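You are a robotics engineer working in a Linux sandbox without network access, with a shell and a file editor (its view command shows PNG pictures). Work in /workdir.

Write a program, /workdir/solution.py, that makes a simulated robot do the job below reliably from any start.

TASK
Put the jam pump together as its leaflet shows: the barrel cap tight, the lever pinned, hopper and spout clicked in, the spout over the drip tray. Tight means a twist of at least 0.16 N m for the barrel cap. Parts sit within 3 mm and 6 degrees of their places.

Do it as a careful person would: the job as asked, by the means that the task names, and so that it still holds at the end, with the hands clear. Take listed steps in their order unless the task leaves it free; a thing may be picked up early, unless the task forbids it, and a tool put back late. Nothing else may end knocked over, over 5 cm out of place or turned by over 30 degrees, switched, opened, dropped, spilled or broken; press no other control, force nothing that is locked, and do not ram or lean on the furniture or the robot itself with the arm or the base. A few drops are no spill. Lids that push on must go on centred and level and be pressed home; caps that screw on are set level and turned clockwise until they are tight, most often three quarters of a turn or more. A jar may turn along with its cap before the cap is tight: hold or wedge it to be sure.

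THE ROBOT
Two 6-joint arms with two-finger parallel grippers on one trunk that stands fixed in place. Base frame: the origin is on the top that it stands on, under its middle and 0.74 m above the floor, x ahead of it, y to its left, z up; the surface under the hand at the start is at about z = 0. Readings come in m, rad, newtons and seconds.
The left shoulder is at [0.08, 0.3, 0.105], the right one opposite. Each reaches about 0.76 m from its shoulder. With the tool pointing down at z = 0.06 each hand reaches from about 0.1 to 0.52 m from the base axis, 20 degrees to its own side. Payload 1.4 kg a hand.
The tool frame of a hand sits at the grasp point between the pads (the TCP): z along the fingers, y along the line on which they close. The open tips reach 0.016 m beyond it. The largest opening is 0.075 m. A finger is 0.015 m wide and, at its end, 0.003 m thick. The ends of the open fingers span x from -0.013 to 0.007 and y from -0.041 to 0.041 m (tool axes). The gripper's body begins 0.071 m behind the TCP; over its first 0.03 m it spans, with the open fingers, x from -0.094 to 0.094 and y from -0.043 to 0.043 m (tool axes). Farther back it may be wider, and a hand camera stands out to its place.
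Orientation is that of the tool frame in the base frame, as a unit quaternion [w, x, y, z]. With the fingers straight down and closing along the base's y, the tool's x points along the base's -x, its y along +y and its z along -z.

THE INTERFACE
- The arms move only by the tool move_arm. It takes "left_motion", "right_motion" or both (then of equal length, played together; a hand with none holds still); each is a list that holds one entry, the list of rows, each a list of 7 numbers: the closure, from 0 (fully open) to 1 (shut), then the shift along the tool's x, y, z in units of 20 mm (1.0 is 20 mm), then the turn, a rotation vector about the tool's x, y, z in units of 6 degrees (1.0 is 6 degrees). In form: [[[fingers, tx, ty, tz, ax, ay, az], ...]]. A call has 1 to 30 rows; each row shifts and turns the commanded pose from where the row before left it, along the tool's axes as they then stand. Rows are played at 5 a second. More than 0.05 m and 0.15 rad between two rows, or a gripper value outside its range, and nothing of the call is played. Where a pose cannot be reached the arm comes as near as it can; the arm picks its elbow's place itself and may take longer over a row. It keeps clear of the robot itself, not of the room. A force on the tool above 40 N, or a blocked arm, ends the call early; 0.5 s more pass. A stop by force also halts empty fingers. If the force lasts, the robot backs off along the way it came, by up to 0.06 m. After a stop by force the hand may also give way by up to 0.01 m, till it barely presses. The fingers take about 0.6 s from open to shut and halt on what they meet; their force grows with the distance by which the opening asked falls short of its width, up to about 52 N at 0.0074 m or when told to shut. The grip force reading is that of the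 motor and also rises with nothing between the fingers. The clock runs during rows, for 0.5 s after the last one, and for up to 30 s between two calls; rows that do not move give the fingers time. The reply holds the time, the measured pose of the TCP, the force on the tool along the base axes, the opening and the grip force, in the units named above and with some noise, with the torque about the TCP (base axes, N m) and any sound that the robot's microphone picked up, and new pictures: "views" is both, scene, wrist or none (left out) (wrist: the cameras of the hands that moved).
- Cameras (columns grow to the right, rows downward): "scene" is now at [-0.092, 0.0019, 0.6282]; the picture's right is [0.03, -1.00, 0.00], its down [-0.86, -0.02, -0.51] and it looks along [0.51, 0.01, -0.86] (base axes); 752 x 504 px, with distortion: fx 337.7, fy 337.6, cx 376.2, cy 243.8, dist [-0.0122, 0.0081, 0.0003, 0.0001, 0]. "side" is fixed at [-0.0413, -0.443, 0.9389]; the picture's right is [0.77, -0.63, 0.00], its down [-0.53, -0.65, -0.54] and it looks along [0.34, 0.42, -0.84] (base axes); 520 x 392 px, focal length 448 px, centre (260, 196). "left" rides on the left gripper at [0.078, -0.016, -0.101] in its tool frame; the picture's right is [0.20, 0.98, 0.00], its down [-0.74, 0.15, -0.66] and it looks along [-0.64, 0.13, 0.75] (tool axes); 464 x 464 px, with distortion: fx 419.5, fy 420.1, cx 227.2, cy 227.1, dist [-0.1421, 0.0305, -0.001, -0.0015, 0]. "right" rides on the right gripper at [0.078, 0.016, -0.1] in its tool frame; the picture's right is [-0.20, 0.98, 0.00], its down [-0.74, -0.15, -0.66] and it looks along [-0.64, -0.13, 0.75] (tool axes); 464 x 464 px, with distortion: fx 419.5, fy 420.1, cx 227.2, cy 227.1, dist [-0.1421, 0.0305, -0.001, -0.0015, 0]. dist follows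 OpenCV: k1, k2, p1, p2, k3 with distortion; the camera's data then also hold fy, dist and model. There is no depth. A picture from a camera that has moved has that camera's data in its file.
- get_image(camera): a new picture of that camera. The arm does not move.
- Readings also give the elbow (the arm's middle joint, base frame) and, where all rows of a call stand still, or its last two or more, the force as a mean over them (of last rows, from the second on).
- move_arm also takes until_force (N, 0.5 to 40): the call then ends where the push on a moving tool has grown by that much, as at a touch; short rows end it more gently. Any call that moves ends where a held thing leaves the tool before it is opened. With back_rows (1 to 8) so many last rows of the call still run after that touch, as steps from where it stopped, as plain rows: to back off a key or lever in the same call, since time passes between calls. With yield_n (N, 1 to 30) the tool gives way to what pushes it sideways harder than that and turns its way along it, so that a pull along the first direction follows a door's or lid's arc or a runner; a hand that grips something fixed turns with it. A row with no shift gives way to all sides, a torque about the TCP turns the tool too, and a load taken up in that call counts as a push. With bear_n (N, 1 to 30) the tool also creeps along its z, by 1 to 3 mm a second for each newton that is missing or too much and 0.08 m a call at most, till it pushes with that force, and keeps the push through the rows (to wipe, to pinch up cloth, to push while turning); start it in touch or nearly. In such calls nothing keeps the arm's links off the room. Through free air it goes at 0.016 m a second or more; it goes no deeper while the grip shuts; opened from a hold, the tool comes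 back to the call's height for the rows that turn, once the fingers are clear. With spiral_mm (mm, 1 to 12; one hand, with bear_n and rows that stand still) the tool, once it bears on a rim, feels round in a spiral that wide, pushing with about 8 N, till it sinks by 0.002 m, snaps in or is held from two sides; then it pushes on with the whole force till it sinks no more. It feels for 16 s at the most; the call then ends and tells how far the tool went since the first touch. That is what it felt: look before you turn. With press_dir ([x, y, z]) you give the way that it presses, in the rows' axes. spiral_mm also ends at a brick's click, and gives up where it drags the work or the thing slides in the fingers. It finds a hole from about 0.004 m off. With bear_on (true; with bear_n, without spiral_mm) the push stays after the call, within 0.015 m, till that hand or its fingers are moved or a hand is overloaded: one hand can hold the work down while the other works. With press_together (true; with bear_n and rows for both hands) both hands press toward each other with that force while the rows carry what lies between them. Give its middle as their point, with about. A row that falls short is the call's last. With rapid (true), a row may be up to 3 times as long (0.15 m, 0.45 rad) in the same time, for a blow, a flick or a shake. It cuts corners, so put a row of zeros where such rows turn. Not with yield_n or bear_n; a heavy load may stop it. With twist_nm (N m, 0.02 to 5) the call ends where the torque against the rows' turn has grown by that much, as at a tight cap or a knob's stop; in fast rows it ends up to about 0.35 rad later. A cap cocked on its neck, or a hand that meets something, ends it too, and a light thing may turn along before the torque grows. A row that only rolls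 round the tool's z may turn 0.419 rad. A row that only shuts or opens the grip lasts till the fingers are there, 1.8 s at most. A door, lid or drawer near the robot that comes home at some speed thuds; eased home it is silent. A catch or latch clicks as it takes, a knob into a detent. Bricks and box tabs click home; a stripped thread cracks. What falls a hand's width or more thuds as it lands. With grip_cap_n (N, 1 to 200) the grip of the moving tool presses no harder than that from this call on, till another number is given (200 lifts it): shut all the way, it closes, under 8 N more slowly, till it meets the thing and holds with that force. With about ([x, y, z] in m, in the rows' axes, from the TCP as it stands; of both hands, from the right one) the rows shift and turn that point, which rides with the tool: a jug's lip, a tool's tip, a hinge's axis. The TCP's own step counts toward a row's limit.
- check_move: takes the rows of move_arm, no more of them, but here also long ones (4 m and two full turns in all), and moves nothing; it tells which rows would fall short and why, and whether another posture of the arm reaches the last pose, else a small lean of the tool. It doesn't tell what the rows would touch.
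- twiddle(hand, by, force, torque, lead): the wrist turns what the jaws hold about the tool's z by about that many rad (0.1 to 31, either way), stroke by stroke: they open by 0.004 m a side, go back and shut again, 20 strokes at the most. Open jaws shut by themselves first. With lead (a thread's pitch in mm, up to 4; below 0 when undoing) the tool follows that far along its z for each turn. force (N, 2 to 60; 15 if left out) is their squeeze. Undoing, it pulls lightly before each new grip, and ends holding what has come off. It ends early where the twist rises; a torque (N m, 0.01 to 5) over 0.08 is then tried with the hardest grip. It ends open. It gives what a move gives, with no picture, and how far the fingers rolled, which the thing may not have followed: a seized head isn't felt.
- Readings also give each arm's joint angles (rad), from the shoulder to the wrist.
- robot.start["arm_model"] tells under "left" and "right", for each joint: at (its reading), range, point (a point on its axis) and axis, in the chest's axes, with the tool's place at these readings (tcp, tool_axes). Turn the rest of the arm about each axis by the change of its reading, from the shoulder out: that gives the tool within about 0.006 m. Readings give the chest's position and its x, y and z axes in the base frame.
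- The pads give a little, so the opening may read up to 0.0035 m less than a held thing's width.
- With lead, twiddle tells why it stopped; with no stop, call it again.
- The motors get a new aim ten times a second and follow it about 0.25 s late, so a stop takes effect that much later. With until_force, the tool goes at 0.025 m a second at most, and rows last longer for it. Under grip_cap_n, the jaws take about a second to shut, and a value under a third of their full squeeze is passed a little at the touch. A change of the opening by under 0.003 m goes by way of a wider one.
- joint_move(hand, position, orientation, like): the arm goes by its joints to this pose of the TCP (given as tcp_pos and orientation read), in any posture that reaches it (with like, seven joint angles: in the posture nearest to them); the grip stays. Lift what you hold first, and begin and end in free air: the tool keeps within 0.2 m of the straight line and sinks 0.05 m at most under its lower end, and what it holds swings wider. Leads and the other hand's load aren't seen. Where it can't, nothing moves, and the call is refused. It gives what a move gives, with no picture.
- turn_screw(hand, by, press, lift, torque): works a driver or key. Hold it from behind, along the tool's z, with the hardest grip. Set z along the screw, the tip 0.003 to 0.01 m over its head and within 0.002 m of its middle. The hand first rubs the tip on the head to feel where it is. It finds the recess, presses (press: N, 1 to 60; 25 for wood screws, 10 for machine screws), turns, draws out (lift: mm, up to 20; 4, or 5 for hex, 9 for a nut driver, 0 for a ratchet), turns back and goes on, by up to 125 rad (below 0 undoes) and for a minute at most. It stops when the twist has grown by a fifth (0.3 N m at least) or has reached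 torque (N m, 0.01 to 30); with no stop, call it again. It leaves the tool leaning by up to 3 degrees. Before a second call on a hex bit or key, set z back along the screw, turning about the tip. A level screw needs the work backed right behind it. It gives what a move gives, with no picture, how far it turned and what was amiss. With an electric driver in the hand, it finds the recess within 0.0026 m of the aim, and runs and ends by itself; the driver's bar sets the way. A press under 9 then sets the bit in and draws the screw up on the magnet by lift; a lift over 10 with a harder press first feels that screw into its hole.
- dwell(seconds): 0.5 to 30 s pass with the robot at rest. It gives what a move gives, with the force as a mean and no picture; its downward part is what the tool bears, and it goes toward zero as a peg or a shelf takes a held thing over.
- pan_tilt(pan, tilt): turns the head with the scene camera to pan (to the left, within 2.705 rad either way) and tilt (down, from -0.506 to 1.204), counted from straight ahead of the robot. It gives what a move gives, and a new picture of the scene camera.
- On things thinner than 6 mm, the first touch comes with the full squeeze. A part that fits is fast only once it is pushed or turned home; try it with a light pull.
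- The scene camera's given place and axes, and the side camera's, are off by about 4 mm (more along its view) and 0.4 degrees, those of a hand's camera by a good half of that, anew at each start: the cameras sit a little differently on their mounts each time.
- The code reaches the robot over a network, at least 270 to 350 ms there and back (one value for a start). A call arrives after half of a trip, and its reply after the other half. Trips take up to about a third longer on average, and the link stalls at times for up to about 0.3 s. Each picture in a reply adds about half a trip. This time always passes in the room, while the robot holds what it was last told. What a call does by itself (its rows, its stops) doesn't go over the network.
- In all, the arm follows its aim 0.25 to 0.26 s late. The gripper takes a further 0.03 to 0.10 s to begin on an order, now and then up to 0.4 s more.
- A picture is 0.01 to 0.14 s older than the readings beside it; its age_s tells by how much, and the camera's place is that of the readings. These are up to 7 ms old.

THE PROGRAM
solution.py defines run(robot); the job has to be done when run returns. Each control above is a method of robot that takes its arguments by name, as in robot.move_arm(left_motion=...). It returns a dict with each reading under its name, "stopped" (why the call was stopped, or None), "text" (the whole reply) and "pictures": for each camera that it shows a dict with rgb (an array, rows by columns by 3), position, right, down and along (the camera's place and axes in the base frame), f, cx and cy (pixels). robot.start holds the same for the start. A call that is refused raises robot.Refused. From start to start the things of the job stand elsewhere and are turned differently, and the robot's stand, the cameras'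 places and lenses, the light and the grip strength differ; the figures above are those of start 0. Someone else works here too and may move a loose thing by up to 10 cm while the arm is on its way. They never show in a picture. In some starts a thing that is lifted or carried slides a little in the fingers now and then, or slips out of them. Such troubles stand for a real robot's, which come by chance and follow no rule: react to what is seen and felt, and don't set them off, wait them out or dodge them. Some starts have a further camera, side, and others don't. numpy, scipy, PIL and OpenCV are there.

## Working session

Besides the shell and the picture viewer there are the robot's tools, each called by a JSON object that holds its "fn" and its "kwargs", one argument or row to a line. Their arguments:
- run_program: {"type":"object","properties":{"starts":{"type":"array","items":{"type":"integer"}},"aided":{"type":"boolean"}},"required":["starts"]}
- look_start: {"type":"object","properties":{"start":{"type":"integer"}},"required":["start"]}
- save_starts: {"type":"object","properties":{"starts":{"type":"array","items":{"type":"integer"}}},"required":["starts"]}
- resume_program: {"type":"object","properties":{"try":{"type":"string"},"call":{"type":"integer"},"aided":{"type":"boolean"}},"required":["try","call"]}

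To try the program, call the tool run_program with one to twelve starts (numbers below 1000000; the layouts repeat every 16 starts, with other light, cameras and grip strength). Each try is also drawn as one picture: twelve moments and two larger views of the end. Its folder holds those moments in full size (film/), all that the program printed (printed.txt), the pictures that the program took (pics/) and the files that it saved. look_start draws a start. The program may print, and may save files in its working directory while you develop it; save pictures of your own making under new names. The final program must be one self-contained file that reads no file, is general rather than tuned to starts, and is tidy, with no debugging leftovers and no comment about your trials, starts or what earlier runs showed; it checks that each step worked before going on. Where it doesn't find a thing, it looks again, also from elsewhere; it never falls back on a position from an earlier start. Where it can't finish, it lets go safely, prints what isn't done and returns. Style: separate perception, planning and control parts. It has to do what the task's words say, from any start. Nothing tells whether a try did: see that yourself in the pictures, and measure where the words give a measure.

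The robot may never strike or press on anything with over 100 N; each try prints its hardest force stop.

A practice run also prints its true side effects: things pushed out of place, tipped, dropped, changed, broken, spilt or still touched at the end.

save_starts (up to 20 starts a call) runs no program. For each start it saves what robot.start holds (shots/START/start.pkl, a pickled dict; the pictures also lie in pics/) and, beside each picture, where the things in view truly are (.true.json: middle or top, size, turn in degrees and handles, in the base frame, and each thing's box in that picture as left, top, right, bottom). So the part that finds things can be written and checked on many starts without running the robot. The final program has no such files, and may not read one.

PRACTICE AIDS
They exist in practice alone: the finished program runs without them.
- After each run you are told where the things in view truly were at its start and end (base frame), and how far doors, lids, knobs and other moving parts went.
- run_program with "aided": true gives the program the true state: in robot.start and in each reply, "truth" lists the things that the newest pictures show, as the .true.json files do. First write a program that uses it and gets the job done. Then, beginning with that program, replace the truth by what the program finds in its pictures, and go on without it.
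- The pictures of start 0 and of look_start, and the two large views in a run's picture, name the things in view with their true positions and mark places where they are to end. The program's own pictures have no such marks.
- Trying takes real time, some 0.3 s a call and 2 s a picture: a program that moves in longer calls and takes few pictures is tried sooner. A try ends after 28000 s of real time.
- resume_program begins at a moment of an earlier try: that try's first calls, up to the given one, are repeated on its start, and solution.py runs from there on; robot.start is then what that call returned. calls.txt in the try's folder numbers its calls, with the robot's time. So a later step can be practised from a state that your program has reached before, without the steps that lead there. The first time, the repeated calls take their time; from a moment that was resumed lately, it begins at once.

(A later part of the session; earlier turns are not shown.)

```bash
cd /workdir; ./py dev/sum.py 023 | grep -n "==\|\[[0-9]* [a-z]" | cut -c1-520 | sed 's/True \[[^]]*\] T \[[^]]*\]//g' | grep -v "^$" | head -60
```

```text
1:== 023_start112
3: 45 tray: 1.10r [61 the tray slipped out of the right hand] <62 lose tray [0.195, 0.11, 0.009] 0> <63 lose lever [0.462, -0.309, 0.009] 0> 1.10r .  tilt 0 yaw 0 
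8: 339 lever: 1.38r/rest [358 the lever slipped out of the right hand] <359 lose lever [0.438, -0.241, 0.009] 0> 1.38r/rest [378 the lever is not where it was] <378 lose lever [0.506, -0.302, 0.009] 0> 1.31r/rest {402 stopped in row 5 (right hand): the held thing left} [402 the lever slipped out of the right hand] <403 lose lever [0.504, -0.299, 0.009] 0> 1.31r/rest . 1.27r . .  tilt 0 yaw 0 
10: 548 spout: 0.66r/rest [565 the spout slipped out of the right hand] <566 lose spout [0.175, 0.127, 0.008] 90> 0.73r/pinch 0.85l/meet 0.93l .  tilt 0 yaw 1 
14:== 023_start113
18: 113 cage: 1.44l [128 the cage slipped out of the left hand] <129 lose cage [0.256, 0.392, 0.012] 117> 1.16l/pinch 1.21r/meet {152 stopped in row 10 (left hand): the held thing left} [152 the cage slipped out of the left hand] <153 lose cage [0.33, 0.353, 0.025] 3> 0.71l/pinch [194 the cage is not where it was] <194 lose cage [0.33, 0.353, 0.025] 3> 1.45l .  tilt 0 
21: 441 lever: 1.42r/rest [456 the lever slipped out of the right hand] <457 lose lever [0.269, -0.148, 0.009] 0> 1.61l/rest . 1.49r . .  tilt 0 yaw 1 
24: 644 hopper: 1.59l [658 the hopper slipped out of the left hand] <659 lose hopper [0.444, 0.157, 0.055] 9> None [0. 0. 0.] T [ 80.9 38.1 -75. ] tilt 9 [700 the hopper is not where it was] <700 lose hopper [0.444, 0.157, 0.055] 9> None [0. 0. 0.] T [ 80.9 38.1 -75. ] tilt 9 [744 the hopper is not where it was] <744 lose hopper [0.444, 0.157, 0.055] 9> None [0. 0. 0.] T [ 80.9 38.1 -75. ] tilt 9 [786 the hopper is not where it was] <786 lose hopper [0.444, 0.157, 0.055] 9> None [0. 0. 0.] T [ 80.9 38.1 -75. ] tilt
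26:== 023_start114
31: 196 piston: 1.58l {210 heard: thud} [211 the piston slipped out of the left hand] <212 lose piston [0.28, -0.146, 0.01] 97> 1.29r/pinch 1.42l/meet 1.58l .  tilt 0 
34: 512 pin: 0.92r [525 the pin slipped out of the right hand] <526 lose pin [0.235, -0.108, 0.028] 180> 0.94l/pinch 0.94r/meet 1.24r .  tilt 92 yaw -93 
35: 610 spout: 1.38r [626 the spout slipped out of the right hand] <627 lose spout [0.401, -0.233, 0.008] 90> 0.52l/pinch [643 the left arm does not reach] 0.50r/pinch 0.48l/meet 0.61l/rest . {700 heard: pop} 1.06r/rest {717 heard: pop} . . 1.00l {762 heard: pop} .  tilt 0 yaw 1 
39:== 023_start115
41: 82 tray: 0.45l [97 the tray slipped out of the left hand] <98 lose tray [0.289, 0.122, 0.026] 0> False [ 5.5 13.5 0.6] T [-13.2 -2.1 6.7] tilt 0 yaw -180 1.12r . .  tilt 0 yaw -180 
45: 319 cap: 1.59r {335 heard: thud} [336 the cap slipped out of the right hand] <337 lose cap [0.395, -0.038, 0.009] 0> 1.61l . {483 stopped in row 1 (left hand): the torque grew by t} [498 the left arm does not reach] [499 the left arm does not reach] 1.60l .  tilt 0 
48: 644 spout: 0.49l/rest {657 heard: thud} [658 the spout slipped out of the left hand] <659 lose spout [0.292, 0.214, 0.011] 66> 0.14l/pinch [689 the spout is not where it was] <689 lose spout [0.291, 0.214, 0.011] 66> 0.14l/pinch [717 the spout is not where it was] <717 lose spout [0.292, 0.215, 0.011] 66> 0.14l/pinch [750 the spout is not where it was] <750 lose spout [0.292, 0.214, 0.011] 66> 0.14l/pinch [780 the spout is not where it was] <780 lose spout [0.29, 0.214, 0.011] 66> 0.14l/pinch [814 the spout is 
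50:== 023_start116
53: 86 ball: 0.70l [102 the ball slipped out of the left hand] <103 lose ball [0.028, 0.037, 0.008] 80> None [-24. 0. 0.] T [-386.3 -35.3 -60. ] tilt 80 [154 the ball is not where it was] <154 lose ball [0.028, 0.037, 0.008] 80> None [-24. 0. 0.] T [-386.3 -35.3 -60. ] tilt 80 [205 the ball is not where it was] <205 lose ball [0.028, 0.037, 0.008] 80> None [-24. 0. 0.] T [-386.3 -35.3 -60. ] tilt 80 [253 the ball is not where it was] <253 lose ball [0.028, 0.037, 0.008] 80> None [-24. 0. 0.] T [-386.3 -35.3 -60. ] 
55:== 023_start117
57: 53 tray: 1.09l [68 the tray slipped out of the left hand] <69 lose tray [0.224, -0.122, 0.009] 0> 1.10l .  tilt 0 yaw 0 
61: 239 cap: 1.60r [245 the cap is not where it was] <245 lose cap [0.407, -0.334, 0.009] 0> 1.60r .  tilt 0 
62: 376 lever: 1.29r/rest [393 the lever slipped out of the right hand] <394 lose lever [0.466, -0.308, 0.009] 0> 1.22r/rest . 1.49r . .  tilt 0 yaw 0 
66: 683 lid: 1.47r {698 heard: thud} [699 the lid slipped out of the right hand] <700 lose lid [0.369, 0.076, 0.018] 3> 1.46r . .  tilt 0 
68:== 023_start119
74: 239 cap: 1.48l {253 heard: thud} [254 the cap slipped out of the left hand] <255 lose cap [0.287, -0.14, 0.009] 0> <256 lose spout [0.494, 0.225, 0.021] 0> 1.60l .  tilt 0 
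77: 526 spout: <527 lose spout [0.494, 0.225, 0.021] 0> 0.82l/pinch [551 the spout is not where it was] <551 lose spout [0.494, 0.225, 0.021] 0> 1.71l(hopper)/rest [590 the hopper slipped out of the left hand] <591 lose hopper [0.465, 0.166, 0.043] 71> <592 lose spout [0.504, 0.238, 0.008] 90> 0.73l/pinch 0.46r/meet [639 the spout slipped out of the left hand] <640 lose spout [0.362, 0.285, 0.008] 90> 0.15l/pinch 1.44l/pinch . <687 lose spout [0.172, 0.002, 0.008] 90> 0.90r/pinch 0.75l/meet 0.77l . True [-0.2 0.3 1
78: 763 hopper: -1.08r <764 lose hopper [0.461, 0.161, 0.042] 71> [764 there is no way to move the hopper] -1.02r <783 lose hopper [0.461, 0.161, 0.042] 71> [783 there is no way to move the hopper] -1.02r <802 lose hopper [0.461, 0.161, 0.042] 71> [802 there is no way to move the hopper] -1.00r <820 lose hopper [0.461, 0.161, 0.042] 71> [820 there is no way to move the hopper] -1.02r <838 lose hopper [0.461, 0.161, 0.042] 71> [838 there is no way to move the hopper] -1.01r <854 lose hopper [0.461, 0.161, 0.042] 71>
80:== 023_start120
84: 113 cage: <114 lose hopper [0.422, -0.149, 0.052] 0> 1.44r [134 the cage slipped out of the right hand] <135 lose cage [0.375, -0.252, 0.109] 0> False [14.5 13. 0.3] T [-6.1 11.1 16.5] tilt 0 1.45r .  tilt 0 
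87: 367 lever: 0.39r/rest {385 heard: thud} [386 the lever slipped out of the right hand] <387 lose lever [0.465, -0.541, 0.008] 90> 0.52r/pinch 0.53l/meet 1.58l/rest . 1.46r . .  tilt 180 yaw 180 
89: 565 spout: 1.50r [581 the spout slipped out of the right hand] <582 lose spout [0.24, -0.103, 0.007] 80> 0.22l/pinch 0.44r/meet 0.43r/rest . 0.67r/rest {670 heard: pop} . 0.67r {707 heard: pop} .  tilt 0 yaw 1 
93:== 023_start122
95: 48 tray: 1.11l [54 the tray is not where it was] <54 lose tray [0.191, 0.093, 0.009] 0> 1.11l [75 the tray slipped out of the left hand] <76 lose tray [0.199, 0.089, 0.009] 0> 1.11l .  tilt 0 yaw 0 
102: 547 spout: 1.25l [562 the spout slipped out of the left hand] <563 lose spout [0.207, 0.248, 0.008] 90> 0.56r/pinch 0.62l/meet 0.65l . .  tilt 0 yaw 2 
106:== 023_start123
111: 218 piston: 1.50r [235 the piston slipped out of the right hand] <236 lose piston [0.245, -0.326, 0.01] 97> 0.50r/pinch 0.49l/meet 1.70l/rest . 1.58r .  tilt 0 
113: 466 lever: 1.34r/rest . 1.43r {508 heard: thud} [509 the lever slipped out of the right hand] <510 lose lever [0.405, -0.306, 0.009] 0> 0.86r . .  tilt 0 yaw 0 
116: 660 hopper: 1.59r [676 the hopper slipped out of the right hand] <677 lose hopper [0.236, -0.071, 0.058] 172> 1.27l/pinch 1.28r/meet 1.56r .  tilt 0 
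119:== 023_start125
120:[63 the right arm finds no free way] [63 the right arm finds no free way] [63 the right arm finds no free way] [63 the right arm finds no free way] [63 the right arm finds no free way] [63 the right arm finds no free way] [63 the right arm finds no free way] [63 the right arm finds no free way] [63 the right arm finds no free way] [63 the right arm finds no free way] [63 the right arm finds no free way] 
122:== 023_start126
128: 214 cap: 1.60r {226 heard: thud} [227 the cap slipped out of the right hand] <228 lose cap [0.434, -0.173, 0.009] 0> 1.60r [240 the cap is not where it was] <240 lose cap [0.446, -0.108, 0.009] 0> 1.58r .  tilt 0 
129: 379 lever: 0.44l {394 heard: thud} [395 the lever slipped out of the left hand] <396 lose lever [0.492, 0.033, 0.008] 90> 0.49l/pinch 0.68r/meet [447 the lever is not where it was] 0.36l/pinch . <468 lose lever [0.185, -0.081, 0.008] 90> 1.46l/pinch 1.42r/meet [510 the lever is not where it was] 1.41l/pinch . <530 lose lever [0.168, -0.002, 0.008] 90> 1.43l/pinch 1.46r/meet 1.52r . .  tilt 180 yaw 180 
132: 716 hopper: 1.59l [729 the hopper slipped out of the left hand] <730 lose hopper [0.473, 0.202, 0.042] 71> 0.08l/pinch [756 the hopper is not where it was] <756 lose hopper [0.473, 0.202, 0.042] 71> 0.07l/pinch [782 the hopper is not where it was] <782 lose hopper [0.473, 0.202, 0.042] 71> 0.08l/pinch [808 the hopper is not where it was] <808 lose hopper [0.473, 0.202, 0.042] 71> 0.07l/pinch [837 the hopper is not where it was] <837 lose hopper [0.473, 0.202, 0.042] 71> 0.09l/pinch [862 the hopper is not where
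```

```bash
cd /workdir; cp solution.py tmp/solution_023.py; (for s in 119 115 126 113 114; do timeout 1500 ./py dev/snap.py 023_start$s; done > tmp/snap023.log 2>&1 &); grep -v "fit \|settle\|misses" runs/023_start125/log.txt | head -50 | cut -c1-150 | grep -v "route.* [12] 0\.[0-4]s"; awk '$1>=254 && $1<=275' runs/023_start119/log.txt | grep -v "route\|settle" | grep "spout\|scan\|focus" | cut -c1-170;  awk '$1>=526 && $1<=552' runs/023_start119/log.txt | grep -v "route\|settle" | grep "spout\|scan\|focus\|shut" | cut -c1-170
```

```text
   8    sight lid 1.74 YES far err 2 tilt 0/0
   8    sight hopper 1.25 YES far err 2 tilt 0/0
   8    sight lever 1.15 no  far err 3 tilt 0/0 yaw 1
   8    sight tray 1.54 YES far err 2 tilt 0/0 yaw -0
   8    sight cap 1.78 YES far err 3 tilt 0/0
   8    sight piston 1.37 YES far err 4 tilt 0/0
   8    sight spout 0.93 no  far err 435 tilt 0/0 yaw 10
   8    sight pin 1.59 YES far err 3 tilt 0/90 yaw -3
   8   scan scene camera missing ['lever', 'spout', 'cage', 'ball'] 37.1s
   9    sight lever 1.71 YES far err 3 tilt 0/0 yaw 0
   9   scan scene camera missing ['spout', 'cage', 'ball'] 8.1s
  10   scan scene camera missing ['spout', 'cage', 'ball'] 3.0s
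  37   focus [ 84.  462.1   8. ]
  41    sight spout 0.63 no  close err 230 tilt 0/0 yaw -90
  41    sight cage 1.76 YES close err 4 tilt 0/0
  41   scan left camera missing ['spout', 'ball'] 2.3s
  41   focus [133.1 337.9  19.4]
  46    sight spout 0.92 no  far err 281 tilt 0/0 yaw 29
  46   scan right camera missing ['spout', 'ball'] 0.9s
  46   focus [ 94.9 726.5  19.4]
  50   scan left camera missing ['spout', 'ball'] 1.5s
  50   focus [409.  137.1   8. ]
  52   scan left camera missing ['spout', 'ball'] 0.8s
  52   focus [409.  262.1   8. ]
  54   scan left camera missing ['spout', 'ball'] 0.2s
  54   focus [409.   37.1   8. ]
 256    misses spout True sup 0.26 n 67 sur 1.2
 256   LOSE spout {'name': 'filling spout', 'centre': [0.494, 0.225, 0.021], 'size': [0.022, 0.073, 0.041], 'yaw': 173.0, 'tilt': 0, 'foot_top_z': [0.0, 0.041]}
 258    sight spout 1.10 no  far err 562 tilt 79/0 yaw -12
 258   scan scene camera missing ['cap', 'spout'] 5.3s
 259   scan scene camera missing ['cap', 'spout'] 0.9s
 260   scan scene camera missing ['cap', 'spout'] 0.6s
 260   focus [ 286.4 -140.5    9. ]
 263   scan left camera missing ['spout'] 1.8s
 263   focus [289.1 747.7   6.8]
 266   scan left camera missing ['spout'] 4.4s
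 266   focus [567.4 215.9   8. ]
 268    sight spout 1.03 no  close err 14 tilt 174/0 yaw 0
 268   scan left camera missing ['spout'] 2.4s
 268   focus [491.3 211.1  22.8]
 270    sight spout 1.21 YES close err 12 tilt 171/0 yaw -5
 270      fit l spout OK  sup 0.66 n 200 sur 1.3 d [ 0.7 -0.2  3.3] [ 1.7  0.4 -0.6] vs truth [ 6.8 -7.8 -8.3]
 270   scan left camera missing [] 3.2s
 526 CHECKPOINT spout cpu 114
 526 STEP spout
 527    misses spout True sup 0.48 n 191 sur 6.3
 527   LOSE spout {'name': 'filling spout', 'centre': [0.494, 0.225, 0.021], 'size': [0.022, 0.073, 0.041], 'yaw': 173.0, 'tilt': 0, 'foot_top_z': [0.0, 0.041]}
 529    sight spout 1.07 no  far err 492 tilt 72/0 yaw 1
 529   scan scene camera missing ['spout'] 2.9s
 530   scan scene camera missing ['spout'] 0.8s
 531   scan scene camera missing ['spout'] 0.3s
 531   focus [260.4 657.6  10.9]
 533   scan left camera missing ['spout'] 1.7s
 533   focus [567.4 190.9   8. ]
 535    sight spout 1.11 YES close err 10 tilt 175/0 yaw -5
 535      fit l spout OK  sup 0.57 n 197 sur 1.0 d [0.7 0.1 2.6] [ 1.7 -0.3 -0.8] vs truth [ 4.6 -7.3 -5.6]
 535   scan left camera missing [] 1.6s
 537      fit l spout OK  sup 0.52 n 185 sur 3.9 d [ -5.8   2.7 -16.3] [ 4.8 12.7  8.3] vs truth [ 6.3 -7.5  5.3]
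 540      fit l spout BAD sup 0.26 n 181 sur 0.9 d [-0.3 -0.4 -0.9] [-0.1 -1.  -0.1] vs truth [ 6.3 -7.5  5.3]
 542      fit l spout BAD sup 0.38 n 166 sur 1.2 d [-1.8  0.8 -0.7] [0.2 1.6 0.4] vs truth [ 6.3 -7.3  5.2]
 542   STUDY spout err 10 tilt 174/0 yaw -4 -> err 12 tilt 162/0 yaw -14
 542   MOVE spout 0.82 left ('69/-10/-9', array([-39.4,  -1.5,  24.8])) False PINCH 1.5s
 547      fit l spout OK  sup 0.46 n 138 sur 3.2 d [-3.9  1.1 -0.3] [ -1.3   0.6 -14.5] vs truth [-0.1 -2.8  3.7]
 549      fit l spout OK  sup 0.50 n 176 sur 4.5 d [-2.1  2.3  4.2] [-0.2 -1.7 -0.5] vs truth [-0.8 -1.5  2.3]
 551      fit l spout BAD sup 0.37 n 170 sur 3.2 d [0.6 1.1 2.7] [-0.5 -0.6  0.1] vs truth [-0.8 -1.5  2.3]
 551    misses spout True sup 0.37 n 170 sur 3.2
 551 TROUBLE the spout is not where it was
 551   LOSE spout {'name': 'filling spout', 'centre': [0.494, 0.225, 0.021], 'size': [0.022, 0.073, 0.041], 'yaw': 173.0, 'tilt': 0, 'foot_top_z': [0.0, 0.041]}
```

```bash
cd /workdir && wc -l src/*.py && cat tmp/snap023.log | tail -20 && ps aux | grep -c snap.py
```

```text
    16 src/00_header.py
   190 src/10_geometry.py
   177 src/20_shapes.py
   176 src/22_parts.py
    90 src/24_body.py
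   199 src/30_edges.py
   154 src/32_belief.py
   173 src/34_tracking.py
   391 src/36_finding.py
   181 src/40_room.py
   170 src/42_steps.py
   334 src/44_planner.py
   264 src/50_arms.py
   636 src/60_job.py
  3151 total
3
```

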